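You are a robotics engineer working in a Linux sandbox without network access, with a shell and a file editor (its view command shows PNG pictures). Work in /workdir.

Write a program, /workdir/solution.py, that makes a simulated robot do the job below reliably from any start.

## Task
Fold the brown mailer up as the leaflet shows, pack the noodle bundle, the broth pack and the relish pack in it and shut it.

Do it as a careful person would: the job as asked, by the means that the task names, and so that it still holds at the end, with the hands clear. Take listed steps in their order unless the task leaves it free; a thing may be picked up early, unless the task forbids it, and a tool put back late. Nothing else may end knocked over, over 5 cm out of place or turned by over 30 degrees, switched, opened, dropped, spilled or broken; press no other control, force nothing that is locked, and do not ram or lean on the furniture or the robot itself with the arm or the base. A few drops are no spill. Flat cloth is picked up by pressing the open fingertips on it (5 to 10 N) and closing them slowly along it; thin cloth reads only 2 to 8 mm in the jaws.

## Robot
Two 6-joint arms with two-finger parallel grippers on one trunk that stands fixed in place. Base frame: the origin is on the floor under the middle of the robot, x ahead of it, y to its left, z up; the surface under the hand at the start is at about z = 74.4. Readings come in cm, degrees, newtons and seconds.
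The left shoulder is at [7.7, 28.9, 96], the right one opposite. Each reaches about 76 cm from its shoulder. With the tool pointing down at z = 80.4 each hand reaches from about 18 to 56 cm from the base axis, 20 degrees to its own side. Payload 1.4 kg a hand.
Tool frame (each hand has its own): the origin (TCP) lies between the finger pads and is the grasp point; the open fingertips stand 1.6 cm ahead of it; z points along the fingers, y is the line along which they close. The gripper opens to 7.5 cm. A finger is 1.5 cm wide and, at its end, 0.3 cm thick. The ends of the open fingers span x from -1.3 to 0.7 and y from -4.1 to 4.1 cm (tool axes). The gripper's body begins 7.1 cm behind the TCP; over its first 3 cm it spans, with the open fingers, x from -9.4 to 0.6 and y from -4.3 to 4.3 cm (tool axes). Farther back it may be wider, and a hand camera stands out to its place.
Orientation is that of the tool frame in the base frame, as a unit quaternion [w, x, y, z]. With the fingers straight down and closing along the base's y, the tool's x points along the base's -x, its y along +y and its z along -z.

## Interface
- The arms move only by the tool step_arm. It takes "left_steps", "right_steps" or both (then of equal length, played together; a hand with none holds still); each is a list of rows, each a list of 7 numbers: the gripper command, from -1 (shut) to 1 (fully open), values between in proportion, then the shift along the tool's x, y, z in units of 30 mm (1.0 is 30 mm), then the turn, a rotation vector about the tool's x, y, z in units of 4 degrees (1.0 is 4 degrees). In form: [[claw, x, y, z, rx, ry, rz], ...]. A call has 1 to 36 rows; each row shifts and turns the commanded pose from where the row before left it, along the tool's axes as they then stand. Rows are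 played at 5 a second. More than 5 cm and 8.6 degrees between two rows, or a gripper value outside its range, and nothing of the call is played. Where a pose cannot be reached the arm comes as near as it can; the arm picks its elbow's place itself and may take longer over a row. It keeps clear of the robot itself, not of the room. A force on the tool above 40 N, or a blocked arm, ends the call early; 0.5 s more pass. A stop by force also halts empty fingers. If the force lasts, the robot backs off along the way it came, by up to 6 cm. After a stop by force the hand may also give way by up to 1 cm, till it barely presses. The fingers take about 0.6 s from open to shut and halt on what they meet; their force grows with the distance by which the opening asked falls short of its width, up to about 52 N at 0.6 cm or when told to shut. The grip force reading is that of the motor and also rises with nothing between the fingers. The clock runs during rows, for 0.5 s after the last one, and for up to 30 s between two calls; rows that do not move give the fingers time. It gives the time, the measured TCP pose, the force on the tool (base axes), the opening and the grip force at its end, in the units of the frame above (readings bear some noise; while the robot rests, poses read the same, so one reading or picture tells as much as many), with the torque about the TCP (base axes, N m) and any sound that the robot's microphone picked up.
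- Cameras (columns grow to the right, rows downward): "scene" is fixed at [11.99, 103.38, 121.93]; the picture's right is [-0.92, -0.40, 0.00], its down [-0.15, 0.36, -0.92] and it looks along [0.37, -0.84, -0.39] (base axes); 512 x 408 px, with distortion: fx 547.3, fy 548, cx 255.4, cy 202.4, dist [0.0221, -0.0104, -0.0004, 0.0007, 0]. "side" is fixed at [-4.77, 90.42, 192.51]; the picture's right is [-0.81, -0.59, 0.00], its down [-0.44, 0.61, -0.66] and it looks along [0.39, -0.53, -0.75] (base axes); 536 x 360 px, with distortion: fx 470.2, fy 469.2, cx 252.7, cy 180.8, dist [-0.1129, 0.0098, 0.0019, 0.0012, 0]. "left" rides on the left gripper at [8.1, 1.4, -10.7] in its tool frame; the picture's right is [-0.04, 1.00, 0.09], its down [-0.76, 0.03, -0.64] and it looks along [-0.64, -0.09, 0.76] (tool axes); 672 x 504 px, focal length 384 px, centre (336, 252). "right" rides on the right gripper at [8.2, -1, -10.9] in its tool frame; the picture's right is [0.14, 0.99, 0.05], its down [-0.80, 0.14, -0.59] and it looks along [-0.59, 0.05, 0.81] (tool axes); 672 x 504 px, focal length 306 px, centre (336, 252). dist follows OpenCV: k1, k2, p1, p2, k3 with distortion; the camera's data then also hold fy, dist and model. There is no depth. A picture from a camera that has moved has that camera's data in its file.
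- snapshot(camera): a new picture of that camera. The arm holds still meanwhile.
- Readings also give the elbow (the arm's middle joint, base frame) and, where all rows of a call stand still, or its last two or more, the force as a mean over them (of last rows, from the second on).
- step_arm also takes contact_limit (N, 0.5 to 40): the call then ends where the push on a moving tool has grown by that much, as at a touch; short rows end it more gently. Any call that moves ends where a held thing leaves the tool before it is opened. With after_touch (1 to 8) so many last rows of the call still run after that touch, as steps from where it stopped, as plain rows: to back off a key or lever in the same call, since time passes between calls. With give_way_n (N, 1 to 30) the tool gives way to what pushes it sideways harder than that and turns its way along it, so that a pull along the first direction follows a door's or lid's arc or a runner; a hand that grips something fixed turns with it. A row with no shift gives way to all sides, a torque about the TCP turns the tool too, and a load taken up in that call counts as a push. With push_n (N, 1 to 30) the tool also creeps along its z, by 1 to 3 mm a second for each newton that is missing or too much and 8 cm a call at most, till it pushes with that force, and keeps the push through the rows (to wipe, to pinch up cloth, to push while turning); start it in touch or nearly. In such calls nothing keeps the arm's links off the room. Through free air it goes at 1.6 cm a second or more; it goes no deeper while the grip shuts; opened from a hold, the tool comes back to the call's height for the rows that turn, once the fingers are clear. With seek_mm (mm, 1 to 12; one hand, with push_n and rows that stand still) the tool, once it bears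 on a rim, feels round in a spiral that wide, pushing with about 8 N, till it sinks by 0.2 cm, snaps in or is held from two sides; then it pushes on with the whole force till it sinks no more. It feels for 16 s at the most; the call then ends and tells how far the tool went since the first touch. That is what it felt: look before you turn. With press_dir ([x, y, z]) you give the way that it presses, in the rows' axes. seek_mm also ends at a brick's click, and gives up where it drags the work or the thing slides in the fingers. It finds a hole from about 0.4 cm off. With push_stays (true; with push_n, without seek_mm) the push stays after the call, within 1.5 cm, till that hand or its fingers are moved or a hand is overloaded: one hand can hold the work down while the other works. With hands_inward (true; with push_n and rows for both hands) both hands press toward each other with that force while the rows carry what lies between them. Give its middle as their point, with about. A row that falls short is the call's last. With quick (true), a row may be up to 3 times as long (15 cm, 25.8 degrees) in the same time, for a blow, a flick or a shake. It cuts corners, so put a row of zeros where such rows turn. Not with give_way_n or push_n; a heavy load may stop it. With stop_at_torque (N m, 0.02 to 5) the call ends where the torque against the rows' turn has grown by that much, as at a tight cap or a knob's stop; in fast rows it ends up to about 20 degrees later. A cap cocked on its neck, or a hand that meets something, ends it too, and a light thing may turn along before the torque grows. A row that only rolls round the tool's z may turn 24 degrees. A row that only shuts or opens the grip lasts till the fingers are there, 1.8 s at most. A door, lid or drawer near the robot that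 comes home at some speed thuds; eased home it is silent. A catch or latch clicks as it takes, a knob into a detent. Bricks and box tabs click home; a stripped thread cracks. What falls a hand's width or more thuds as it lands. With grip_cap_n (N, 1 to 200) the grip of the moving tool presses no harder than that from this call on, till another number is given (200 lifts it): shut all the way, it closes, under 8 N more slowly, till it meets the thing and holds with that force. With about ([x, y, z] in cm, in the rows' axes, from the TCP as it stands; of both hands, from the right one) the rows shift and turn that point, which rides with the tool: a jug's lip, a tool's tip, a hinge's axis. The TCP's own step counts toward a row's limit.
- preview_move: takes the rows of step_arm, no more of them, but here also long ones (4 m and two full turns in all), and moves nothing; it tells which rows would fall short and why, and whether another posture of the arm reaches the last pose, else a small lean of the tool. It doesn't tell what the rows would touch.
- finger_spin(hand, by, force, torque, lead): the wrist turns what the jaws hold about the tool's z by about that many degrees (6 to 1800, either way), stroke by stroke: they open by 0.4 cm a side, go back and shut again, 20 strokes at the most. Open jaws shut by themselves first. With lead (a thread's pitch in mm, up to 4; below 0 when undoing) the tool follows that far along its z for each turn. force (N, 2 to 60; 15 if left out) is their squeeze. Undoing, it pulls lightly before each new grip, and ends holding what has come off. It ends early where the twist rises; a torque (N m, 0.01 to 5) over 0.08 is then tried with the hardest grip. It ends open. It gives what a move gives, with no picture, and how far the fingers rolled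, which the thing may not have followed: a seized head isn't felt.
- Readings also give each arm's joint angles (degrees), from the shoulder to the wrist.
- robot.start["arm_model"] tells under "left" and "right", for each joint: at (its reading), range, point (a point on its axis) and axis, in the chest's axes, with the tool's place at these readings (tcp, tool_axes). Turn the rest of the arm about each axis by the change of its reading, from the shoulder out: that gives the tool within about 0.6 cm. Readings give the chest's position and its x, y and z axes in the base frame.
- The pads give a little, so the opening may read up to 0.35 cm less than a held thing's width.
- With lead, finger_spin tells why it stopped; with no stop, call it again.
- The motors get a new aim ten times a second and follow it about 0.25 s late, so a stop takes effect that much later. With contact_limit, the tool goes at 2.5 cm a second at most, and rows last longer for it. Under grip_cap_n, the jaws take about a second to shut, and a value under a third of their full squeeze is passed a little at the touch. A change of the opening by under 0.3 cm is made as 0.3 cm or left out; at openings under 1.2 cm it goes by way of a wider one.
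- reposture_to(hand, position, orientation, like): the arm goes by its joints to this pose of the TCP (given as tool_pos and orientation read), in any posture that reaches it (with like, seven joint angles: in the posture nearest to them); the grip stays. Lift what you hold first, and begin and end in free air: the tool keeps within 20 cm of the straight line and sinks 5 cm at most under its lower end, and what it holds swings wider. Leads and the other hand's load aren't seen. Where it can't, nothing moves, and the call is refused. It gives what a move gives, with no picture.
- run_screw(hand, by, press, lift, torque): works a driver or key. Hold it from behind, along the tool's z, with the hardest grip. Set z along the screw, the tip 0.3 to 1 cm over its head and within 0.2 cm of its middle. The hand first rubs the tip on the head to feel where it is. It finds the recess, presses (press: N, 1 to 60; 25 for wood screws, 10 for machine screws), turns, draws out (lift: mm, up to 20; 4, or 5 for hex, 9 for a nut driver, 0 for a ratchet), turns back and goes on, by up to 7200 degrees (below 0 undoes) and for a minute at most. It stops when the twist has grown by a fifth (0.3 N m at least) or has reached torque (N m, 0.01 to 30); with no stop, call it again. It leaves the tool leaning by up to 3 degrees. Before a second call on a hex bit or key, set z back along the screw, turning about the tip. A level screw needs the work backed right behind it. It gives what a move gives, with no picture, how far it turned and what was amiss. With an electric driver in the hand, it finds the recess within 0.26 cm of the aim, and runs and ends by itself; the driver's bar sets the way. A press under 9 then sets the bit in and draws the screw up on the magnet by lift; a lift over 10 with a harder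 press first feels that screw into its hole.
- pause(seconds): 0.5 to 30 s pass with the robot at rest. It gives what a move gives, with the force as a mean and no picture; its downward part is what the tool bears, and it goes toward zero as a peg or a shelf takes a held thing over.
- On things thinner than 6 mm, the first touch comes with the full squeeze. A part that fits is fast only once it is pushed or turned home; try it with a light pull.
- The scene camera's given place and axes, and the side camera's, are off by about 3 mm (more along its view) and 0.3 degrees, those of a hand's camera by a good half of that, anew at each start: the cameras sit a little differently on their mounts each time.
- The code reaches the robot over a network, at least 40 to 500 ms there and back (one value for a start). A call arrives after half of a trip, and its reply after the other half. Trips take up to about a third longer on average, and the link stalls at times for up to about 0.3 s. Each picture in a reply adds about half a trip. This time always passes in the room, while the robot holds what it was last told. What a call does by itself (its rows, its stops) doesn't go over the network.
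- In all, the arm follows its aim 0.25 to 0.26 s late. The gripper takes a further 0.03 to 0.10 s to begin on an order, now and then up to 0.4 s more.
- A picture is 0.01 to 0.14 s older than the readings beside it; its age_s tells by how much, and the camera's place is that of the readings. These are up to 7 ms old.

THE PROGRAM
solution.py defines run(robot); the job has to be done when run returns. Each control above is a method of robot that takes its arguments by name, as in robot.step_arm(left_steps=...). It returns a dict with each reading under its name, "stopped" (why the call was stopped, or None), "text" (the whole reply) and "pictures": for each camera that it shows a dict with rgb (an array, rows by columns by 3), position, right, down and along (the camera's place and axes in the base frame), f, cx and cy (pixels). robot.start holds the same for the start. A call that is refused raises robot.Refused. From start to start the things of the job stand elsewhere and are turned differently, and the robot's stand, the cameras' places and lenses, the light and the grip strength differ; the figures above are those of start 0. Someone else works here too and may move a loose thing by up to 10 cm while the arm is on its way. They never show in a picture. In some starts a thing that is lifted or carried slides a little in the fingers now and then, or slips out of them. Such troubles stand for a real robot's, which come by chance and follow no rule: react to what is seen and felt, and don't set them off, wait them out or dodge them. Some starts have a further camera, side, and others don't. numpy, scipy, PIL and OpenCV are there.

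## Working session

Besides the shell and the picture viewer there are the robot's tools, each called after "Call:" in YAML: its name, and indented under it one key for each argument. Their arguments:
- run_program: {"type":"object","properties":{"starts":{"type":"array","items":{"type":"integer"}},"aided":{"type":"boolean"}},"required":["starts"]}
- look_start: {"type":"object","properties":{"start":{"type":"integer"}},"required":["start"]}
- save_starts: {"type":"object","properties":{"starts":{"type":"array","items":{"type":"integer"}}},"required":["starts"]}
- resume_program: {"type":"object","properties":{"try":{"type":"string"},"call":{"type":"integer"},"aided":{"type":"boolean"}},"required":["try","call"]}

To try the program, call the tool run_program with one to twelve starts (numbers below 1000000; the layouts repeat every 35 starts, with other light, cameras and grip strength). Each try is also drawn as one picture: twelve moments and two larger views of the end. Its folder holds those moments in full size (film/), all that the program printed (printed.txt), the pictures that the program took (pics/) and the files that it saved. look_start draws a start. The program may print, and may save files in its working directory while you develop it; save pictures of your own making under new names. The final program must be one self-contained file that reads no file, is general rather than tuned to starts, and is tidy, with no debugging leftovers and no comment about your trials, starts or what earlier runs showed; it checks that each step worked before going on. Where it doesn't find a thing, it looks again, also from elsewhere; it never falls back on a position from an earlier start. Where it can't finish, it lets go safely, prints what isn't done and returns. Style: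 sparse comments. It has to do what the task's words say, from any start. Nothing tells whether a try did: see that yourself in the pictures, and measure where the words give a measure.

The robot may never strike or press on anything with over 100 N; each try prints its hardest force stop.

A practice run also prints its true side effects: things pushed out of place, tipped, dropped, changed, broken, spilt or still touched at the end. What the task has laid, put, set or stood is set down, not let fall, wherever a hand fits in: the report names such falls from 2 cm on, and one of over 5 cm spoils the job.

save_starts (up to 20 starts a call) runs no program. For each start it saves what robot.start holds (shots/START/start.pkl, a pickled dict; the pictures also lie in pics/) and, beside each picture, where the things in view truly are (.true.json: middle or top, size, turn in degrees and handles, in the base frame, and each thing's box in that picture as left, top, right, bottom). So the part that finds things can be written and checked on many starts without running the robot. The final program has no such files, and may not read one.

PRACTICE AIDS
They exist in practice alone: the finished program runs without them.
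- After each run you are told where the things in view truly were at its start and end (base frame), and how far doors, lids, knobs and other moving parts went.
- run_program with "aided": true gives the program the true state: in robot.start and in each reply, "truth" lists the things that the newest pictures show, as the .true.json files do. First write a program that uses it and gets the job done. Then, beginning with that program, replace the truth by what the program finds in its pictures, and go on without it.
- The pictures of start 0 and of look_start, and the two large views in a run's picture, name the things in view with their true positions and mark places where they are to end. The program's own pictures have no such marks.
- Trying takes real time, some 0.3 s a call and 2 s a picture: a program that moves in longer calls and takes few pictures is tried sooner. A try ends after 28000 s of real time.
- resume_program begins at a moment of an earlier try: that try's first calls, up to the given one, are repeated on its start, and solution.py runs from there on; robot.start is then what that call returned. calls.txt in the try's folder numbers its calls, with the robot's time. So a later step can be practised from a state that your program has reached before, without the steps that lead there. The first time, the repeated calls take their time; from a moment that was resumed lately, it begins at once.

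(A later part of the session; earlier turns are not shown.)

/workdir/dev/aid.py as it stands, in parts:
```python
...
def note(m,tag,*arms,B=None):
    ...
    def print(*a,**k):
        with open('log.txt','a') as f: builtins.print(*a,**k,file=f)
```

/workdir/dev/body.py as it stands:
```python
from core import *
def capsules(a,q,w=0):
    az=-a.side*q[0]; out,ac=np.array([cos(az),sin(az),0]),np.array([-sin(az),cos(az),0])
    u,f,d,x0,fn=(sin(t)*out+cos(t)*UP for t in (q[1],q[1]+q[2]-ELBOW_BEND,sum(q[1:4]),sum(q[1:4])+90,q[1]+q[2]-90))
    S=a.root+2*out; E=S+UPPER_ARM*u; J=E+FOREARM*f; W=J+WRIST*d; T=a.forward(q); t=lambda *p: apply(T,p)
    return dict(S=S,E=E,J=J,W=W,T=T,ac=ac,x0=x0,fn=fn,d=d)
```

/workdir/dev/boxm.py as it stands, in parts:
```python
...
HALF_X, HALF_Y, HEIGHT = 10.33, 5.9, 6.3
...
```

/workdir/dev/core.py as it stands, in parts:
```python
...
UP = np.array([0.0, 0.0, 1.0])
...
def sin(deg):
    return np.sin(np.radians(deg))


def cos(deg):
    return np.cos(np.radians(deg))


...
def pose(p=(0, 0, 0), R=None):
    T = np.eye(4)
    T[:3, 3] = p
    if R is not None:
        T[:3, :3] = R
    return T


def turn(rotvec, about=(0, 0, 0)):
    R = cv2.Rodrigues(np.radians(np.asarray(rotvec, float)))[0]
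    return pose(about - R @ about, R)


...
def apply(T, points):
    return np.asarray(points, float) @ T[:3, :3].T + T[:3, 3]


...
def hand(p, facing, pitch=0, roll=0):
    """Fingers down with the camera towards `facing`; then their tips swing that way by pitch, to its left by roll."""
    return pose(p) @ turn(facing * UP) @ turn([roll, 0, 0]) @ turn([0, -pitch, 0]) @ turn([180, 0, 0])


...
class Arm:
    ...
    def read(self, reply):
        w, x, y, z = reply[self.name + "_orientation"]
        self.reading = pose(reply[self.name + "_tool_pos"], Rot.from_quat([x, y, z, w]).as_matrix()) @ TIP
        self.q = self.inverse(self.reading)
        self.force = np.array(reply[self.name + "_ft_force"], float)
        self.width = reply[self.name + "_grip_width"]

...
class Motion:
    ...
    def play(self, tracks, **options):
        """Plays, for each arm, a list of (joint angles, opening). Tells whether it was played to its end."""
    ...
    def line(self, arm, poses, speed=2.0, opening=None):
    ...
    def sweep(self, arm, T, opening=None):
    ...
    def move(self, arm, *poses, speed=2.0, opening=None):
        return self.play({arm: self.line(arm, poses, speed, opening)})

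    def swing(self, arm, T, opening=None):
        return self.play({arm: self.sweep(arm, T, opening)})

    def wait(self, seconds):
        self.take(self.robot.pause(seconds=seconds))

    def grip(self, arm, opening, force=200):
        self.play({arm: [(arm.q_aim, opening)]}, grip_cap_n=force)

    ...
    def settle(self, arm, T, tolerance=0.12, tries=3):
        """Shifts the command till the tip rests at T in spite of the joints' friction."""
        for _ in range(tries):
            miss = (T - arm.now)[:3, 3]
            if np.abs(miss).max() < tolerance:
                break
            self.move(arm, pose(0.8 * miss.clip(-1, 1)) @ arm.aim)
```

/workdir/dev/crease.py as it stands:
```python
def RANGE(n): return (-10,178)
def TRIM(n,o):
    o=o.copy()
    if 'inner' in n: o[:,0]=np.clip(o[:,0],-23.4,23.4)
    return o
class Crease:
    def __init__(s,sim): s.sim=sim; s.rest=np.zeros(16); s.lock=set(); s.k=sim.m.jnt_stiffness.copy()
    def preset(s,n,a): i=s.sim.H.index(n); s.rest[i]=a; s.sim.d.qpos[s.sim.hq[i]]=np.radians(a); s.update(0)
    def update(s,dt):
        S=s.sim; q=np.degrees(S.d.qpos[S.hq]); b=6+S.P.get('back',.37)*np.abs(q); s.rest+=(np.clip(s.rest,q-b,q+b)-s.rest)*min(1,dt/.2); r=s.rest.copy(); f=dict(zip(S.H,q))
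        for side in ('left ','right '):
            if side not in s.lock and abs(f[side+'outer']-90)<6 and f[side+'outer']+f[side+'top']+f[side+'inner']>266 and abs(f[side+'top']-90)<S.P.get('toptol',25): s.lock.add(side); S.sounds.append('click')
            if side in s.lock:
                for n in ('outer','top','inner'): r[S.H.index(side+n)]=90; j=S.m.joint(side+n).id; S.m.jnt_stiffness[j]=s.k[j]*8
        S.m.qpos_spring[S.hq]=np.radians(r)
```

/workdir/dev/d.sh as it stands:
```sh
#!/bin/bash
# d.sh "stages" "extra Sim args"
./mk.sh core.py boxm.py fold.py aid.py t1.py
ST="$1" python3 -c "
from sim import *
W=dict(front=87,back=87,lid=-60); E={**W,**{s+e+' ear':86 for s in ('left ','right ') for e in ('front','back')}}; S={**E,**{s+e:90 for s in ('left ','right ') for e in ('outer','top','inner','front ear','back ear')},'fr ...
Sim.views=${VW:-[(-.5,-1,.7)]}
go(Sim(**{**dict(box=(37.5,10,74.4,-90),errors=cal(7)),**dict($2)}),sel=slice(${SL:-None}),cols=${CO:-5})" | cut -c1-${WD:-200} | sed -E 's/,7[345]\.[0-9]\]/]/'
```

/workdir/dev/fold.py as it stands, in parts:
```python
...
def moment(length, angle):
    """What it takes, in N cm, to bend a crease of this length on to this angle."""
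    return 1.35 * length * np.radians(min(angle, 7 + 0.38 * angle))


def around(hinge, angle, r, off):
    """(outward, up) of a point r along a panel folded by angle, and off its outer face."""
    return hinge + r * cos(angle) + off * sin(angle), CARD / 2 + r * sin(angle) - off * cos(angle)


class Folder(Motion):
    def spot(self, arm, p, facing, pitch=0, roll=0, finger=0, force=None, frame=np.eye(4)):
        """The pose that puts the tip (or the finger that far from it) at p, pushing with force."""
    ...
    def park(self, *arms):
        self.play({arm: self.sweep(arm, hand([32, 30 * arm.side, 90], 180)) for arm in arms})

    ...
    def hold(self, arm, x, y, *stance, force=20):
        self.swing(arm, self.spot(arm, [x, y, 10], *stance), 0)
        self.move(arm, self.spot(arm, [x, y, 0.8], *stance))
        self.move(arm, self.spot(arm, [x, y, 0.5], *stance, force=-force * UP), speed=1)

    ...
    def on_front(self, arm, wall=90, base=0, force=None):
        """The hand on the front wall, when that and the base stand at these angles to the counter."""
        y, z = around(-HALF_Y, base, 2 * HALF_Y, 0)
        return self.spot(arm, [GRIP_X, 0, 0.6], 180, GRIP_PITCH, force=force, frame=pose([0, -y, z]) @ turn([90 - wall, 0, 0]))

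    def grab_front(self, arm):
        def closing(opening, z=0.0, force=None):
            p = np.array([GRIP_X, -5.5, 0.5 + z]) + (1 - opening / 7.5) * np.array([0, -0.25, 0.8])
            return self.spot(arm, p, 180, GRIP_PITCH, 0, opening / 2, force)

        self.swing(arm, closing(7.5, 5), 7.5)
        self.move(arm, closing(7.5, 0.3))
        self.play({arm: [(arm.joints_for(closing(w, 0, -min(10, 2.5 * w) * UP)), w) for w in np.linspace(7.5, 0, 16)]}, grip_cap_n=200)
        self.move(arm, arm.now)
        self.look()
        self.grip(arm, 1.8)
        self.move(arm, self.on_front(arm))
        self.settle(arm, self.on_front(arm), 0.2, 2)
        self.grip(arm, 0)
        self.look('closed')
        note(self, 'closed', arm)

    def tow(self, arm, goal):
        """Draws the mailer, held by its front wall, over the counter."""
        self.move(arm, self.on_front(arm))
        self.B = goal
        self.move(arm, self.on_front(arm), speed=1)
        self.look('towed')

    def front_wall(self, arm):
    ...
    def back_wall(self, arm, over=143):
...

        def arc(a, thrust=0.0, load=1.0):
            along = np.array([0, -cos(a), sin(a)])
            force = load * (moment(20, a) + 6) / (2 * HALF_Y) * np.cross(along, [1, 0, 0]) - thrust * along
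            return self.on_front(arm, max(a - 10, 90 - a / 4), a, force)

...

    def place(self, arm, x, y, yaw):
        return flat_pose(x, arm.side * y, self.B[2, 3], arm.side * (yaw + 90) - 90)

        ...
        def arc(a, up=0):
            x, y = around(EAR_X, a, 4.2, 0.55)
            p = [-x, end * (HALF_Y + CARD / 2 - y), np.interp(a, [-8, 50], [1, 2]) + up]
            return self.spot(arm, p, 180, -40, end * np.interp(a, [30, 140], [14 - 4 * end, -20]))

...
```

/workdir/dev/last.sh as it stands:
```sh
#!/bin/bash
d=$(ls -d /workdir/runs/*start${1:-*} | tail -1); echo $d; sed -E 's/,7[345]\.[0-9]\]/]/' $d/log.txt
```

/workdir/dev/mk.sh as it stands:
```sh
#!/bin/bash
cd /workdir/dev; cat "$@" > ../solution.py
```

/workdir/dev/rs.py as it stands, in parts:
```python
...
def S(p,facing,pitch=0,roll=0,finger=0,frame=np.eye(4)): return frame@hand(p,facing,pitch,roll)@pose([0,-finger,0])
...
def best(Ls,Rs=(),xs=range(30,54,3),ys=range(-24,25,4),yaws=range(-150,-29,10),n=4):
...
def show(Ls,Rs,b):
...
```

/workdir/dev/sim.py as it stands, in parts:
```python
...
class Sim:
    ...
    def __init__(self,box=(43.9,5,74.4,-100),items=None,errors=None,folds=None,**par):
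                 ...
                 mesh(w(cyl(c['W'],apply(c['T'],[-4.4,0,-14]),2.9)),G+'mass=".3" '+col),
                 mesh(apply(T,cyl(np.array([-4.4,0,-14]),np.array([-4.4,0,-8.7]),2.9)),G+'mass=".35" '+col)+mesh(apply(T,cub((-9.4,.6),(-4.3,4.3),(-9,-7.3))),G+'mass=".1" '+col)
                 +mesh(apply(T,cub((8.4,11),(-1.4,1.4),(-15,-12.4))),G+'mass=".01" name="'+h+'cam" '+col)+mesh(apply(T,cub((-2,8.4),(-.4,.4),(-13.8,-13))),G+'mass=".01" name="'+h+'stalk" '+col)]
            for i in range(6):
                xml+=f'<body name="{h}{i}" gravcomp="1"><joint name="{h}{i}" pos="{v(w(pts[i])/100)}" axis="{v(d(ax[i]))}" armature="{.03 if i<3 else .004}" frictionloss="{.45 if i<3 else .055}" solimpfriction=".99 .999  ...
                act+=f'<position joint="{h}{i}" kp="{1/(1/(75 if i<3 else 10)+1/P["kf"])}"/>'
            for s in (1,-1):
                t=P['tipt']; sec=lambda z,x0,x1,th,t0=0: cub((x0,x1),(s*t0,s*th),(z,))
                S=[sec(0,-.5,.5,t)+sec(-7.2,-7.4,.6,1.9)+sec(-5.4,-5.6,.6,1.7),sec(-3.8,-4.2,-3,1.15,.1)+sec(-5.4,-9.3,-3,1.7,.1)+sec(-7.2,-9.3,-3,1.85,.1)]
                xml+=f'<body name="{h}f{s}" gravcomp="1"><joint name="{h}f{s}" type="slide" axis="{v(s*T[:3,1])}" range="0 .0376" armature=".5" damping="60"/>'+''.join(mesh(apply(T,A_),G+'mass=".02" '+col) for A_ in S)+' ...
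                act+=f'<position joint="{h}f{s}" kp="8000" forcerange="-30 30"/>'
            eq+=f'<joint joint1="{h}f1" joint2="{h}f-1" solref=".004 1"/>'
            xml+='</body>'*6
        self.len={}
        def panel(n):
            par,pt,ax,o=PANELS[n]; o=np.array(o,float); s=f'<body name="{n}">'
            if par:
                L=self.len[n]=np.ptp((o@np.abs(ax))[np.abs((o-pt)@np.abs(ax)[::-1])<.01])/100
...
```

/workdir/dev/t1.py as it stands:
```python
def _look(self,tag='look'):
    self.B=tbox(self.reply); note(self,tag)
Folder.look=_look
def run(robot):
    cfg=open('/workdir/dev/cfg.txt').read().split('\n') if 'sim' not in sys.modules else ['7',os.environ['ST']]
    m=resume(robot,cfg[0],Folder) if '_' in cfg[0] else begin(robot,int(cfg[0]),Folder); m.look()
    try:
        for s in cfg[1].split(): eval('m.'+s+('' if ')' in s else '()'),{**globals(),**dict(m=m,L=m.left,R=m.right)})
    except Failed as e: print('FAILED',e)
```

```bash
cd /workdir/dev && python3 - <<'EOF'
s=open('fold.py').read()
a=s.index("        def arc(a, thrust"); b=s.index("    def place(")
s=s[:a]+'''        def arc(a, ahead=0.0, down=0.0):
            return self.on_front(arm, max(a - 10, 90 - a / 4), a, np.array([0, ahead, -down]))

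        def lifting(a):
            force = (moment(20, a) + 8) / (2 * HALF_Y)
            return arc(a, force * sin(a), -force * cos(a))

        self.tow(arm, self.place(arm, 34, -2, -70))
        self.hold(holder, -6, 10.8, 178, -25, force=15)
        self.move(arm, *map(lifting, np.linspace(5, 90, 18)))
        self.move(arm, arc(90, 3.5, 8))
        note(self, 'up', arm, holder)
        self.move(holder, holder.now, self.spot(holder, [-8, 11.5, 2], 178, -25), self.spot(holder, [-14, 11.5, 5], 185, -10),
                  self.spot(holder, [-22, 9, 14], 225, -20))
        self.park(holder)
        note(self, 'left', arm)
        self.move(arm, *[arc(a, np.interp(a, [100, 125], [3.5, 0]), 8) for a in np.linspace(90, 118, 10)])
        note(self, 'beyond', arm)
        self.B = self.place(arm, 32, -2, -48)
        self.move(arm, arc(125, 0, 7), speed=1)
        note(self, 'turned', arm)
        for a in np.linspace(125, over, 4)[1:]:
            self.move(arm, arc(a, 0, 6), speed=0.5)
            note(self, 'to %.0f' % a, arm)
        self.wait(8)
        note(self, 'over', arm)
        self.move(arm, *map(arc, np.linspace(over, 85, 12)))
        note(self, 'back', arm)
        self.B = self.place(arm, 38, -4, -70)
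        self.move(arm, *map(arc, np.linspace(60, 0, 12)), speed=1.2)
        self.look('back')

'''+s[b:]
open('fold.py','w').write(s)
EOF
cat ../runs/025_start7/log.txt | cut -c1-120; sed -n 30,38p ../runs/025_start7/calls.txt
```

```text
look t2 box[38.1,10.5,75.0]-102/0
slid t12 box[37.2,9.9,75.0]-78/0 |l [-11.3 -8.1 -0.1] F[1 1 0] |r [13.8 2.5 0.6] F[ 1 -2 3]
slid t14 box[37.2,9.9,75.0]-78/0
squeeze t32 box[37.2,9.9,75.0]-77/0 |l [-4.3 -9. -0.6] F[ 0 -3 26] w7.11/8
rocked t34 box[37.2,9.9,75.0]-77/0 F7 |l [-4.3 -8.9 -0. ] F[ 1 -4 28] w7.07/15
rocked t36 box[37.2,9.9,75.0]-77/0 F15 |l [-4.3 -8.6 0.4] F[ 1 -5 25] w7.02/12
rocked t37 box[37.2,9.9,75.0]-77/0 F25 |l [-4.4 -8.4 0.9] F[-1 -4 25] w6.97/8
rocked t39 box[37.2,9.9,75.0]-77/0 F33 |l [-4.4 -8.1 1.3] F[ 0 -5 26] w6.79/8
pinched t44 box[37.2,9.9,75.0]-77/0 F11
squeeze t61 box[37.1,9.9,75.0]-77/0 |l [-4.2 -9. -0.5] F[-1 -4 26] w6.88/10
rocked t62 box[37.1,9.9,75.0]-77/0 F22 |l [-4.1 -8.7 0.2] F[ 1 -3 26] w6.80/7
rocked t64 box[37.1,9.9,75.0]-77/0 F36 |l [-4.3 -8.4 0.9] F[ 0 -4 27] w6.41/9
rocked t66 box[37.1,9.9,75.0]-77/0 F49 |l [-4.3 -8.3 1.5] F[ 1 -6 24] w5.83/12
rocked t68 box[37.1,9.9,75.0]-77/0 F62 |l [-4.3 -7.7 2. ] F[-2 -7 26] w5.80/11
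pinched t74 box[37.2,9.9,75.0]-77/0 F29
closed t80 box[37.6,9.9,75.1]-77/1 F87 B1 |l [-4.2 -6. 1.1] F[-1 -1 1] w0.22/55
over t84 box[39.1,9.4,75.0]-76/0 F140 B0 LFe-4 RFe-4 |l [-4.3 -5.3 0.9] F[-3 -6 8] w0.25/55
front t90 box[37.7,10.0,75.0]-77/0 F73 LFe-1 RFe-1
squeeze t110 box[37.7,10.1,75.0]-77/0 |l [-10.7 19.1 -0.9] F[-3 0 27] w7.06/12
rocked t112 box[37.7,10.1,75.0]-77/0 Lw6 |l [-10.6 19.2 -0.5] F[-4 -1 26] w7.04/11
rocked t113 box[37.7,10.1,75.0]-77/0 Lw15 |l [-10.5 19.3 -0. ] F[-4 0 27] w6.97/21
rocked t115 box[37.7,10.1,75.0]-77/0 Lw24 |l [-10.3 19.6 0.5] F[-3 0 25] w6.48/10
rocked t117 box[37.7,10.1,75.0]-77/0 Lw32 |l [-9.9 20.2 1. ] F[-2 1 27] w6.28/9
FAILED the left hand cannot reach [55.2 24.7 80.6] [ 13.  80.  13.  88. 114.  24.]
30 64.2 s step_arm
31 66.1 s step_arm
32 67.6 s step_arm
33 69.5 s step_arm
34 71.5 s step_arm
35 74.0 s step_arm
36 75.4 s step_arm
37 79.5 s step_arm
38 80.6 s step_arm
```

```bash
cd /workdir/dev && printf '025_start7\ngrab_front(L) back_wall(L)' > cfg.txt; ./mk.sh core.py boxm.py fold.py aid.py t1.py
```

```text
(no output)
```

Call:
resume_program:
  try: "025_start7"
  call: 35
  aided: true

```text
start 7: the program ran to its end; ended at 140 s after 24 calls; force stops 0; side effects: kit box front is still touched; picture: runs/030_start7/film.png
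truly, at the start (base frame, cm): brown mailer middle [38.1, 10.5, 75.0], turned -102.0 degrees; noodle bundle middle [30.3, -18.6, 75.7], turned -50.0 degrees; brown mailer inside top [38.5, 10.4, 75.1], turned -102.0 degrees; broth pack middle [52.0, 48.5, 75.6], turned 17.0 degrees; relish pack middle [38.9, -39.1, 75.6], turned -151.0 degrees; brown mailer right inner wall middle [33.7, -9.5, 75.0], turned to 0.0 degrees (shut 90.0, open 0.0); brown mailer right wall top middle [34.5, -6.1, 75.0], turned to 0.0 degrees (shut 90.0, open 0.0); brown mailer right outer wall middle [35.2, -2.7, 75.0], turned to -0.0 degrees (shut 90.0, open 0.0); brown mailer right front ear middle [26.7, 0.0, 75.0], turned to -0.0 degrees (shut 90.0, open 0.0); brown mailer right back ear middle [44.1, -3.8, 75.0], turned to 0.0 degrees (shut 90.0, open 0.0); brown mailer front wall middle [29.3, 12.4, 75.0], turned to 0.0 degrees (shut 90.0, open 0.0); brown mailer left front ear middle [32.1, 24.7, 75.0], turned to -0.0 degrees (shut 90.0, open 0.0); brown mailer left outer wall middle [41.0, 23.6, 75.0], turned to -0.0 degrees (shut 90.0, open 0.0); brown mailer right lid wing middle [53.2, -4.7, 75.0], turned to 0.0 degrees (shut 90.0, open 0.0); brown mailer left wall top middle [41.7, 27.0, 75.0], turned to 0.0 degrees (shut 90.0, open 0.0); brown mailer back wall middle [47.0, 8.5, 75.0], turned to -0.0 degrees (shut 90.0, open 0.0)
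truly, at the end (base frame, cm): brown mailer middle [38.3, -4.1, 75.3], turned -70.0 degrees; noodle bundle middle [30.3, -18.6, 75.7], turned -50.0 degrees; brown mailer inside top [38.7, -4.0, 75.5], turned -70.0 degrees; broth pack middle [52.0, 48.5, 75.6], turned 17.0 degrees; relish pack middle [38.9, -39.1, 75.6], turned -151.0 degrees; brown mailer left front ear middle [28.3, 5.7, 78.4], turned to 0.0 degrees (shut 90.0, open 0.0); brown mailer front wall middle [32.7, -6.1, 78.7], turned to 86.7 degrees (shut 90.0, open 0.0); brown mailer left outer wall middle [33.6, 8.6, 75.2], turned to 0.9 degrees (shut 90.0, open 0.0); brown mailer left wall top middle [32.4, 11.8, 75.2], turned to 0.1 degrees (shut 90.0, open 0.0); brown mailer left inner wall middle [31.2, 15.1, 75.3], turned to -0.0 degrees (shut 90.0, open 0.0); brown mailer left back ear middle [41.8, 10.7, 76.6], turned to 0.5 degrees (shut 90.0, open 0.0); brown mailer back wall middle [46.3, -1.1, 76.8], turned to 35.5 degrees (shut 90.0, open 0.0); brown mailer right front ear middle [37.1, -18.0, 78.7], turned to 0.0 degrees (shut 90.0, open 0.0); brown mailer right inner wall middle [45.4, -23.2, 75.7], turned to 0.0 degrees (shut 90.0, open 0.0); brown mailer right wall top middle [44.2, -20.0, 75.6], turned to 0.1 degrees (shut 90.0, open 0.0); brown mailer right outer wall middle [43.0, -16.8, 75.5], turned to 0.8 degrees (shut 90.0, open 0.0)
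truly, parts that move: brown mailer right inner wall turns from 90 (shut) to 0 (open) degrees: 0 at the start, 0 to 0 on the way, 0 at the end; brown mailer right wall top turns from 90 (shut) to 0 (open) degrees: 0 at the start, 0 to 0.1 on the way, 0.1 at the end; brown mailer right outer wall turns from 90 (shut) to 0 (open) degrees: -0 at the start, -0 to 1.2 on the way, 0.8 at the end; brown mailer right front ear turns from 90 (shut) to 0 (open) degrees: -0 at the start, -0 to -0 on the way, 0 at the end; brown mailer right back ear turns from 90 (shut) to 0 (open) degrees: 0 at the start, 0 to 0.8 on the way, 0.8 at the end; brown mailer front wall turns from 90 (shut) to 0 (open) degrees: 0 at the start, 0 to 100.4 on the way, 86.7 at the end; brown mailer left front ear turns from 90 (shut) to 0 (open) degrees: -0 at the start, -0 to -0 on the way, 0 at the end; brown mailer left outer wall turns from 90 (shut) to 0 (open) degrees: -0 at the start, -0 to 0.9 on the way, 0.9 at the end
```

```bash
cd /workdir/dev && ./last.sh
```

```text
/workdir/runs/030_start7
resumed 0.05999999999998984
look t74 box[37.2,9.9]-77/0 F29
look t82 box[38.0,10.0]-76/3 F83 B3
closed t87 box[38.5,9.8]-76/3 F85
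closed t87 box[38.5,9.8]-76/3 |l [-6.6 -6. 0.8] F[1 0 1] w0.22/55
towed t92 box[34.8,-1.8]-69/3
up t106 box[39.8,0.4,80.8]-72/81 F1 B81 RBe1 Ro1 Rw1 |l [-7.1 4.9 11.8] F[-3 -4 7] w0.22/55 |r [ 6.4 10.5 0.1] F[ 0 -1 14]
left t113 box[43.7,2.5,80.8]-69/55 F24 B52 lid2 |l [-7.4 6.4 11.1] F[0 0 0] w0.22/55
beyond t116 box[49.8,3.8,79.5]-70/49 F57 B48 lid0 |l [-6.6 12.4 9.2] F[-1 -3 2] w0.22/55
turned t119 box[45.4,9.9,79.1]-49/43 F68 B43 |l [-6.6 13.9 8.5] F[ 0 -1 1] w0.22/55
to 131 t120 box[45.5,10.1,79.1]-48/43 F75 |l [-6.6 14.1 8.4] F[-2 -4 3] w0.22/55
to 137 t122 box[46.4,10.9,78.6]-48/37 F87 B37 |l [-6.7 15. 7.5] F[-2 -1 2] w0.22/55
to 143 t124 box[47.5,12.0,77.9]-48/29 F100 B36 |l [-6.7 16.2 6.1] F[-1 -2 2] w0.22/55
over t132 box[47.5,12.0,77.9]-48/29 |l [-6.7 16.2 6.1] F[ 0 -2 2] w0.22/55
back t136 box[39.0,4.1,83.3]-48/40 F36 |l [-6.4 4.6 12.3] F[1 1 0] w0.22/55
back t140 box[38.3,-4.1]-70/2 F87 Lo1
```

```bash
cd /workdir/dev && cat > /tmp/q.py <<'EOF'
from rs import *
def arc(b,ab,x=-6.3,pitch=-22):
    y,z=around(-HALF_Y,b,2*HALF_Y,0)
    return S([x,0,.9],180,pitch,frame=pose([0,-y,z])@turn([90-ab,0,0]))
Ls=[arc(b,ab) for b,ab in ((0,100),(85,75),(105,95),(120,110))]
for x,fa,hp in ((-7,190,-15),(-8,195,-22),(-8,200,-12)):
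    H=[S([x,14,.3],fa,hp),S([-11,14,2],fa,-12),S([-20,13.5,6],215,-15),S([-24,10,14],230,-25)]
    b=best(Ls,H,n=3,xs=range(28,40),ys=range(-14,16,2),yaws=range(-95,-55,5)); print(fa,hp,b,show(Ls[2:3],H,b[0][1:4]))
EOF
./py /tmp/q.py
```

```text
190 -15 [(29, 33, -4, -65, 'r2J4'), (29, 33, -6, -65, 'r2J4'), (29, 33, -8, -65, 'r2J4')]  46/J4 | 34/J4 29/J4 29/J4 32/J4 | -1 3 11 15
195 -22 [(29, 33, -4, -65, 'r2J4'), (29, 33, -6, -65, 'r2J4'), (29, 33, -8, -65, 'r2J4')]  46/J4 | 40/J4 31/J4 29/J4 32/J4 | 2 3 11 15
200 -12 [(29, 33, -4, -65, 'r2J4'), (29, 33, -6, -65, 'r2J4'), (29, 33, -8, -65, 'r2J4')]  46/J4 | 35/J4 32/J4 29/J4 32/J4 | -1 3 11 15
```

```bash
cd /workdir/dev && python3 - <<'EOF'
s=open('fold.py').read()
a=s.index("        def lifting(a)"); b=s.index("        self.B = self.place(arm, 32, -2, -48)")
s=s[:a]+'''        def lifting(a):
            force = (moment(20, a) + 25) / (2 * HALF_Y)
            return arc(a, force * sin(a), np.interp(a, [50, 105], [0, 6]) - force * cos(a))

        self.tow(arm, self.place(arm, 33, -4, -65))
        self.hold(holder, -8, 14, 185, -24, force=15)
        self.move(arm, *map(lifting, np.linspace(5, 108, 20)))
        note(self, 'up', arm, holder)
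        self.move(holder, holder.now, self.spot(holder, [-11, 14.5, 2], 188, -15), self.spot(holder, [-20, 14, 6], 215, -15),
                  self.spot(holder, [-24, 10, 14], 230, -25))
        note(self, 'left', arm)
        self.play({holder: self.sweep(holder, hand([32, 30 * holder.side, 90], 180)),
                   arm: self.line(arm, [arc(a, np.interp(a, [108, 125], [3, 0]), 8) for a in np.linspace(108, 120, 10)])})
        note(self, 'beyond', arm)
'''+s[b:]
s=s.replace("        self.move(arm, self.on_front(arm))\n        self.settle(arm, self.on_front(arm), 0.2, 2)\n","        self.move(arm, self.on_front(arm, force=-5 * UP))\n")
open('fold.py','w').write(s)
EOF
sed -n 40,44p ../runs/030_start7/calls.txt;  ./mk.sh core.py boxm.py fold.py aid.py t1.py
```

```text
40 84.4 s step_arm
41 85.5 s step_arm
42 87.1 s step_arm
43 88.2 s step_arm
44 91.9 s step_arm
```

Call:
resume_program:
  try: "025_start7"
  call: 35
  aided: true

```text
start 7: the program ran to its end; ended at 141 s after 22 calls; force stops 0; side effects: kit box front is still touched; picture: runs/031_start7/film.png
truly, at the start (base frame, cm): brown mailer middle [38.1, 10.5, 75.0], turned -102.0 degrees; noodle bundle middle [30.3, -18.6, 75.7], turned -50.0 degrees; brown mailer inside top [38.5, 10.4, 75.1], turned -102.0 degrees; broth pack middle [52.0, 48.5, 75.6], turned 17.0 degrees; relish pack middle [38.9, -39.1, 75.6], turned -151.0 degrees; brown mailer right inner wall middle [33.7, -9.5, 75.0], turned to 0.0 degrees (shut 90.0, open 0.0); brown mailer right wall top middle [34.5, -6.1, 75.0], turned to 0.0 degrees (shut 90.0, open 0.0); brown mailer right outer wall middle [35.2, -2.7, 75.0], turned to -0.0 degrees (shut 90.0, open 0.0); brown mailer right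 front ear middle [26.7, 0.0, 75.0], turned to -0.0 degrees (shut 90.0, open 0.0); brown mailer right back ear middle [44.1, -3.8, 75.0], turned to 0.0 degrees (shut 90.0, open 0.0); brown mailer front wall middle [29.3, 12.4, 75.0], turned to 0.0 degrees (shut 90.0, open 0.0); brown mailer left front ear middle [32.1, 24.7, 75.0], turned to -0.0 degrees (shut 90.0, open 0.0); brown mailer left outer wall middle [41.0, 23.6, 75.0], turned to -0.0 degrees (shut 90.0, open 0.0); brown mailer right lid wing middle [53.2, -4.7, 75.0], turned to 0.0 degrees (shut 90.0, open 0.0); brown mailer left wall top middle [41.7, 27.0, 75.0], turned to 0.0 degrees (shut 90.0, open 0.0); brown mailer back wall middle [47.0, 8.5, 75.0], turned to -0.0 degrees (shut 90.0, open 0.0)
truly, at the end (base frame, cm): brown mailer middle [38.3, -4.1, 75.4], turned -70.0 degrees; noodle bundle middle [30.3, -18.7, 75.7], turned -50.0 degrees; brown mailer inside top [38.7, -3.9, 75.5], turned -70.0 degrees; broth pack middle [52.0, 48.5, 75.6], turned 17.0 degrees; relish pack middle [38.9, -39.1, 75.6], turned -151.0 degrees; brown mailer left front ear middle [28.3, 5.7, 78.6], turned to 0.0 degrees (shut 90.0, open 0.0); brown mailer front wall middle [32.7, -6.1, 78.8], turned to 85.4 degrees (shut 90.0, open 0.0); brown mailer left outer wall middle [33.6, 8.6, 75.3], turned to 0.6 degrees (shut 90.0, open 0.0); brown mailer left wall top middle [32.4, 11.9, 75.3], turned to 0.1 degrees (shut 90.0, open 0.0); brown mailer left inner wall middle [31.2, 15.1, 75.3], turned to -0.0 degrees (shut 90.0, open 0.0); brown mailer left back ear middle [42.0, 10.8, 76.2], turned to 0.7 degrees (shut 90.0, open 0.0); brown mailer back wall middle [46.6, -1.0, 76.3], turned to 26.2 degrees (shut 90.0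, open 0.0); brown mailer right front ear middle [37.0, -18.0, 78.8], turned to 0.0 degrees (shut 90.0, open 0.0); brown mailer right inner wall middle [45.4, -23.2, 75.5], turned to -0.0 degrees (shut 90.0, open 0.0); brown mailer right wall top middle [44.2, -20.0, 75.5], turned to -0.0 degrees (shut 90.0, open 0.0); brown mailer right outer wall middle [43.0, -16.7, 75.5], turned to 0.0 degrees (shut 90.0, open 0.0)
truly, parts that move: brown mailer right inner wall turns from 90 (shut) to 0 (open) degrees: 0 at the start, 0 to 0 on the way, -0 at the end; brown mailer right wall top turns from 90 (shut) to 0 (open) degrees: 0 at the start, 0 to 0.1 on the way, -0 at the end; brown mailer right outer wall turns from 90 (shut) to 0 (open) degrees: -0 at the start, -1.9 to 0.2 on the way, 0 at the end; brown mailer right front ear turns from 90 (shut) to 0 (open) degrees: -0 at the start, -0 to -0 on the way, 0 at the end; brown mailer right back ear turns from 90 (shut) to 0 (open) degrees: 0 at the start, 0 to 0.3 on the way, 0.3 at the end; brown mailer front wall turns from 90 (shut) to 0 (open) degrees: 0 at the start, 0 to 100.4 on the way, 85.4 at the end; brown mailer left front ear turns from 90 (shut) to 0 (open) degrees: -0 at the start, -0 to -0 on the way, 0 at the end; brown mailer left outer wall turns from 90 (shut) to 0 (open) degrees: -0 at the start, -0 to 0.7 on the way, 0.6 at the end
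```

```bash
cd /workdir/dev && ./last.sh
```

```text
/workdir/runs/031_start7
resumed 0.05999999999998984
look t74 box[37.2,9.9]-77/0 F29
look t82 box[37.8,9.9]-76/2 F84 B2
closed t91 box[37.9,10.0]-76/0 F89 B0
closed t91 box[37.9,10.0]-76/0 |l [-6.7 -6. 0.5] F[-1 -1 2] w0.22/55
towed t96 box[33.8,-3.6]-64/1 F88
up t110 box[40.1,0.2,80.4]-73/65 F40 B65 Rw1 |l [-7.8 6.5 10.9] F[-2 -7 6] w0.27/55 |r [ 9.1 15.8 0.2] F[ 0 0 14]
left t114 box[47.4,3.5,80.4]-65/46 F48 B37 Ro-2 |l [-7.1 11.4 10.1] F[-1 -1 1] w0.22/55
beyond t117 box[49.2,4.3,79.3]-65/39 F68 B36 lid8 |l [-7. 12.8 8.5] F[ 0 -2 0] w0.22/55
turned t120 box[45.3,9.9,79.2]-49/39 F72 |l [-6.6 13.6 8.4] F[4 1 1] w0.22/55
to 131 t121 box[46.0,10.6,78.9]-49/38 F79 |l [-6.7 14.5 7.9] F[-1 -2 0] w0.22/55
to 137 t123 box[46.8,11.3,78.4]-49/35 F89 B34 Ro0 |l [-6.7 15.4 7.1] F[-1 -1 2] w0.22/55
to 143 t124 box[47.5,11.9,77.9]-49/29 F100 B29 |l [-6.7 16.1 6.1] F[-1 -1 3] w0.22/55
over t133 box[47.5,11.9,77.9]-49/29 |l [-6.7 16.1 6.1] F[ 0 -2 2] w0.22/55
back t137 box[39.0,4.1,83.3]-48/39 F36 B26 Lw1 |l [-6.4 4.6 12.3] F[0 1 0] w0.22/55
back t141 box[38.3,-4.1]-70/3 F85
```

```bash
cd /workdir/dev && cat > /tmp/q.py <<'EOF'
from rs import *
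def arc(b,ab,x=-6.3,pitch=-22):
    y,z=around(-HALF_Y,b,2*HALF_Y,0)
    return S([x,0,.9],180,pitch,frame=pose([0,-y,z])@turn([90-ab,0,0]))
Ls=[arc(b,ab) for b,ab in ((0,100),(85,75),(105,95),(120,110))]
for x,fa,hp,ro in ((-7,180,-24,17),(-7,180,-24,12),(-5,180,-32,15)):
    H=[S([x,11.3,.3],fa,hp,ro),S([-11,14,2],fa,-12),S([-20,13.5,6],215,-15),S([-24,10,14],230,-25)]
    b=best(Ls,H,n=2,xs=range(30,40),ys=range(-14,16,2),yaws=range(-95,-55,5)); print(x,hp,ro,b,show(Ls[2:3],H,b[0][1:4]),[apply(H[0],[u,v,-7.3]).round(1).tolist() for u in (.6,-9.4) for v in (-4.3,)])
EOF
./py /tmp/q.py
```

```text
-7 -24 17 [(21, 30, -6, -75, 'r0J4'), (21, 30, -8, -75, 'r0J4')]  43/J4 | 21/J4 37/J6 43/J4 42/J4 | 2 3 11 15 [[-10.5, 9.1, 7.7], [-1.4, 10.3, 11.6]]
-7 -24 12 [(25, 30, -2, -75, 'l3J4'), (25, 30, -4, -75, 'l3J4')]  43/J4 | 29/J4 39/J4 43/J4 45/J4 | 2 3 11 15 [[-10.5, 8.4, 7.5], [-1.4, 9.3, 11.5]]
-5 -32 15 [(25, 30, -2, -75, 'l3J4'), (25, 30, -4, -75, 'l3J4')]  43/J4 | 27/J4 39/J4 43/J4 45/J4 | 2 3 11 15 [[-9.4, 8.7, 7.1], [-0.9, 10.0, 12.2]]
```

```bash
cd /workdir/dev && python3 - <<'EOF'
s=open('fold.py').read()
s=s.replace("self.place(arm, 33, -4, -65)","self.place(arm, 30.5, -4, -73)").replace("-8, 14, 185, -24, force=15","-7, 11.2, 180, -24, 17, force=22")
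s=s.replace("(moment(20, a) + 25)","(moment(20, a) + 18)").replace("np.interp(a, [50, 105], [0, 6])","np.interp(a, [80, 108], [0, 6])")
s=s.replace("""        self.move(arm, *map(lifting, np.linspace(5, 108, 20)))
        note(self, 'up', arm, holder)
""","""        self.move(arm, *map(lifting, np.linspace(5, 80, 15)))
        note(self, 'up', arm, holder)
        self.move(arm, *map(lifting, np.linspace(84, 108, 8)))
        note(self, 'up', arm, holder)
""")
open('fold.py','w').write(s)
EOF
grep " 9[01]\." ../runs/031_start7/calls.txt; printf '031_start7\nback_wall(L)' > cfg.txt;  ./mk.sh core.py boxm.py fold.py aid.py t1.py
```

```text
42 91.1 s step_arm
```

Call:
resume_program:
  try: "031_start7"
  call: 42
  aided: true

```text
start 7: the program ran to its end; ended at 97 s after 2 calls; force stops 0; side effects: kit box front is still touched; picture: runs/032_start7/film.png
truly, at the start (base frame, cm): brown mailer middle [38.1, 10.5, 75.0], turned -102.0 degrees; noodle bundle middle [30.3, -18.6, 75.7], turned -50.0 degrees; brown mailer inside top [38.5, 10.4, 75.1], turned -102.0 degrees; broth pack middle [52.0, 48.5, 75.6], turned 17.0 degrees; relish pack middle [38.9, -39.1, 75.6], turned -151.0 degrees; brown mailer right inner wall middle [33.7, -9.5, 75.0], turned to 0.0 degrees (shut 90.0, open 0.0); brown mailer right wall top middle [34.5, -6.1, 75.0], turned to 0.0 degrees (shut 90.0, open 0.0); brown mailer right outer wall middle [35.2, -2.7, 75.0], turned to -0.0 degrees (shut 90.0, open 0.0); brown mailer right front ear middle [26.7, 0.0, 75.0], turned to -0.0 degrees (shut 90.0, open 0.0); brown mailer right back ear middle [44.1, -3.8, 75.0], turned to 0.0 degrees (shut 90.0, open 0.0); brown mailer front wall middle [29.3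, 12.4, 75.0], turned to 0.0 degrees (shut 90.0, open 0.0); brown mailer left front ear middle [32.1, 24.7, 75.0], turned to -0.0 degrees (shut 90.0, open 0.0); brown mailer left outer wall middle [41.0, 23.6, 75.0], turned to -0.0 degrees (shut 90.0, open 0.0); brown mailer right lid wing middle [53.2, -4.7, 75.0], turned to 0.0 degrees (shut 90.0, open 0.0); brown mailer left wall top middle [41.7, 27.0, 75.0], turned to 0.0 degrees (shut 90.0, open 0.0); brown mailer back wall middle [47.0, 8.5, 75.0], turned to -0.0 degrees (shut 90.0, open 0.0)
truly, at the end (base frame, cm): brown mailer middle [31.5, -3.5, 75.1], turned -72.0 degrees; noodle bundle middle [28.1, -20.2, 75.7], turned -70.0 degrees; brown mailer inside top [31.8, -3.4, 75.2], turned -72.0 degrees; broth pack middle [52.0, 48.5, 75.6], turned 17.0 degrees; relish pack middle [38.9, -39.1, 75.6], turned -151.0 degrees; brown mailer left front ear middle [21.8, 6.6, 78.1], turned to 0.0 degrees (shut 90.0, open 0.0); brown mailer front wall middle [25.7, -5.4, 78.3], turned to 87.5 degrees (shut 90.0, open 0.0); brown mailer left outer wall middle [27.3, 9.3, 75.0], turned to 0.6 degrees (shut 90.0, open 0.0); brown mailer left wall top middle [26.2, 12.6, 75.0], turned to 0.1 degrees (shut 90.0, open 0.0); brown mailer left inner wall middle [25.1, 15.9, 75.0], turned to -0.0 degrees (shut 90.0, open 0.0); brown mailer left back ear middle [36.0, 11.2, 75.0], turned to 0.5 degrees (shut 90.0, open 0.0); brown mailer back wall middle [40.1, -0.7, 75.1], turned to 0.4 degrees (shut 90.0, open 0.0); brown mailer right inner wall middle [37.8, -22.9, 75.3], turned to -0.0 degrees (shut 90.0, open 0.0); brown mailer right front ear middle [29.7, -17.4, 78.2], turned to 0.2 degrees (shut 90.0, open 0.0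); brown mailer right wall top middle [36.7, -19.7, 75.2], turned to 0.1 degrees (shut 90.0, open 0.0); brown mailer right outer wall middle [35.7, -16.4, 75.2], turned to 0.1 degrees (shut 90.0, open 0.0)
truly, parts that move: brown mailer right inner wall turns from 90 (shut) to 0 (open) degrees: 0 at the start, 0 to 0 on the way, -0 at the end; brown mailer right wall top turns from 90 (shut) to 0 (open) degrees: 0 at the start, 0 to 0.1 on the way, 0.1 at the end; brown mailer right outer wall turns from 90 (shut) to 0 (open) degrees: -0 at the start, -0 to 0.1 on the way, 0.1 at the end; brown mailer right front ear turns from 90 (shut) to 0 (open) degrees: -0 at the start, -0 to 0.2 on the way, 0.2 at the end; brown mailer right back ear turns from 90 (shut) to 0 (open) degrees: 0 at the start, 0 to 0 on the way, 0 at the end; brown mailer front wall turns from 90 (shut) to 0 (open) degrees: 0 at the start, 0 to 88.9 on the way, 87.5 at the end; brown mailer left front ear turns from 90 (shut) to 0 (open) degrees: -0 at the start, -0 to -0 on the way, 0 at the end; brown mailer left outer wall turns from 90 (shut) to 0 (open) degrees: -0 at the start, -0 to 0.6 on the way, 0.6 at the end
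```

```bash
cd /workdir/dev && ./last.sh
```

```text
/workdir/runs/032_start7
resumed 0.04999999999997762
look t91 box[37.9,10.0]-76/0 F89
towed t96 box[31.5,-3.5]-72/1 F87
FAILED the right hand cannot reach [44.3 -6.7 84.9] [ 26.  76.  12. 108.  63. -80.]
```

```bash
cd /workdir/dev && python3 - <<'EOF'
s=open('fold.py').read()
s=s.replace("""        self.swing(arm, self.spot(arm, [x, y, 10], *stance), 0)
        self.move(arm, self.spot(arm, [x, y, 0.8], *stance))""","""        self.swing(arm, self.spot(arm, [x, y, 9], *stance[:2]), 0)
        self.move(arm, self.spot(arm, [x, y, 3], *stance[:2]), self.spot(arm, [x, y, 0.8], *stance))""")
s=s.replace("""        self.move(arm, self.on_front(arm), speed=1)
""","""        self.move(arm, self.on_front(arm), speed=1)
        self.settle(arm, self.on_front(arm), 0.3, 2)
""")
open('fold.py','w').write(s)
s=open('sim.py').read()
s=s.replace("tipt=.3","tipt=.36").replace("mut=.5","mut=.4")
open('sim.py','w').write(s)
EOF
cat >> aid.py <<'EOF'
def _take_front(self,arm):
    self.swing(arm,pose(9*UP)@self.on_front(arm),4); self.move(arm,self.on_front(arm)); self.grip(arm,0)
Folder.tf=_take_front
EOF
WD=150 ./d.sh "tf(L) back_wall(L)" "box=(33,0,74.8,-77),folds={'front':80}" | grep -v "^to "
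```

```text
look t1 box[33.0,-0.0]-77/0 F80
towed t10 box[30.8,-3.6]-73/1 F89 !PLATFORM_left_rail_-0.1 L:front
  !! 21 FORCE>40
up t21 box[37.3,-2.1,79.6]-77/50 F21 B49 Lo1 Lt-1 Li-1 Ro1 Rt-1 Ri-1 lid1 |l [-7.1 2.8 12.1] F[ 1 4 -1] |r [ 8.2 13.4 -1.2] F[0 0 0] !PLATFORM_left_ra
up t23 box[38.6,-1.9,79.6]-78/51 F53 B51 |l [-6.9 6.1 11.8] F[-3 -7 8] w0.21/0 |r [ 8.3 13.9 -1.2] F[ 1 1 18] L:front R:back
left t27 box[46.2,1.0,79.2]-72/40 B36 Lo-1 Ro-1 lid4 |l [-7.1 11.6 10.3] F[-2 1 0] w0.19/0 L:front R(5):right front ear R:back R:base
beyond t30 box[47.1,1.1,78.6]-73/37 F70 Lo0 Ro0 lid1 |l [-6.9 12.8 8.8] F[-1 0 1] w0.25/0 L:front
turned t31 box[45.1,9.6,78.5]-48/36 F77 B35 |l [-6.8 13.4 8.7] F[0 1 1] w0.23/0 L:front
over t38 box[47.3,11.8,77.4]-49/24 F106 |l [-6.5 16.4 6.1] F[-8 -1 3] L:front
back t41 box[39.1,5.5,82.4]-47/30 F46 B20 Lo-2 Ro-2 lid-0 |l [-6.5 4.6 12.4] F[ 0 -4 0] w0.14/0 L:front
back t45 box[38.6,-4.6]-70/0 F89 Lo0 Lt-0 Ro-0 Rt-0 Ri-0 L:front
```

```bash
cd /workdir/dev && python3 - <<'EOF'
s=open('sim.py').read()
a=s.index("                S=[sec(0,-.5"); b=s.index("\n",a)
s=s[:a]+"                S=[(0,-.5,.5,t),(-2.2,-2.5,.55,.65),(-3.8,-4.4,.6,1.25),(-4.8,-6.5,.6,1.65),(-5.4,-9.3,.6,1.85),(-7.2,-9.3,.6,1.9)]; S=[sec(*A_,.04*(i>1)+.01*(i>0))+sec(*B_,.02*(i>1)) for i,(A_,B_) in enumerate(zip(S,S[1:]))]"+s[b:]
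s=s.replace('mass=".02" \'+col) for A_ in S','mass=".01" \'+col) for A_ in S')
open('sim.py','w').write(s)
EOF
WD=170 ./d.sh "tf(L) back_wall(L)" "box=(33,0,74.8,-77),folds={'front':80}" | grep -v "^to "
```

```text
look t1 box[33.0,-0.0]-77/0 F80
towed t11 box[30.9,-3.8]-73/0 F89 !PLATFORM_left_rail_-0.1 !PLATFORM_left_rail_-0.4 L:front
up t22 box[35.5,-2.1,80.8]-75/76 F-7 B76 lid1 |l [-6.5 3.6 12.5] F[-1 -2 0] w0.26/0 |r [ 7.1 10.7 -0.9] F[-1 -1 20] !PLATFORM_left_rail_-0.4 L:front R:back
up t24 box[38.7,-1.3,80.6]-74/109 F-14 B108 |l [-6.5 10.4 11.7] F[ 0 -2 7] w0.26/0 |r [ 7.2 10.8 -0.9] F[-1 0 20] L:front R(5):base R(5):front R:back
left t28 box[39.1,-1.4,80.5]-73/111 F-15 B110 RFe-1 |l [-6.2 10.7 11.6] F[ 0 -2 5] w0.26/0 L:front R(3):front R(5):base R(5):front R:back
beyond t30 box[40.2,-1.1,80.0]-73/122 B122 |l [-6.1 12.9 10.3] F[0 1 6] w0.27/0 L:front
turned t32 box[41.2,3.6,80.4]-49/123 F-12 B123 LBe3 Lo-5 Lw3 |l [-4.7 14. 10.4] F[2 1 6] w0.27/0 L:front
over t39 box[41.0,4.8,79.3]-50/144 F-13 LBe-0 RBe-5 lid7 Lw1 |l [-5.3 16.4 7.9] F[2 1 6] w0.27/0 L:front
back t42 box[36.4,1.6,81.2]-48/81 F-6 B80 RBe1 Lo1 Ro-1 lid1 Rw1 |l [-5.9 4.6 12.8] F[0 0 0] w0.26/0 L:front
back t46 box[38.4,-5.0]-71/5 F83 B78 Lt-0 Li-0 Ro-0 lid-2 Rw0 L:front
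```

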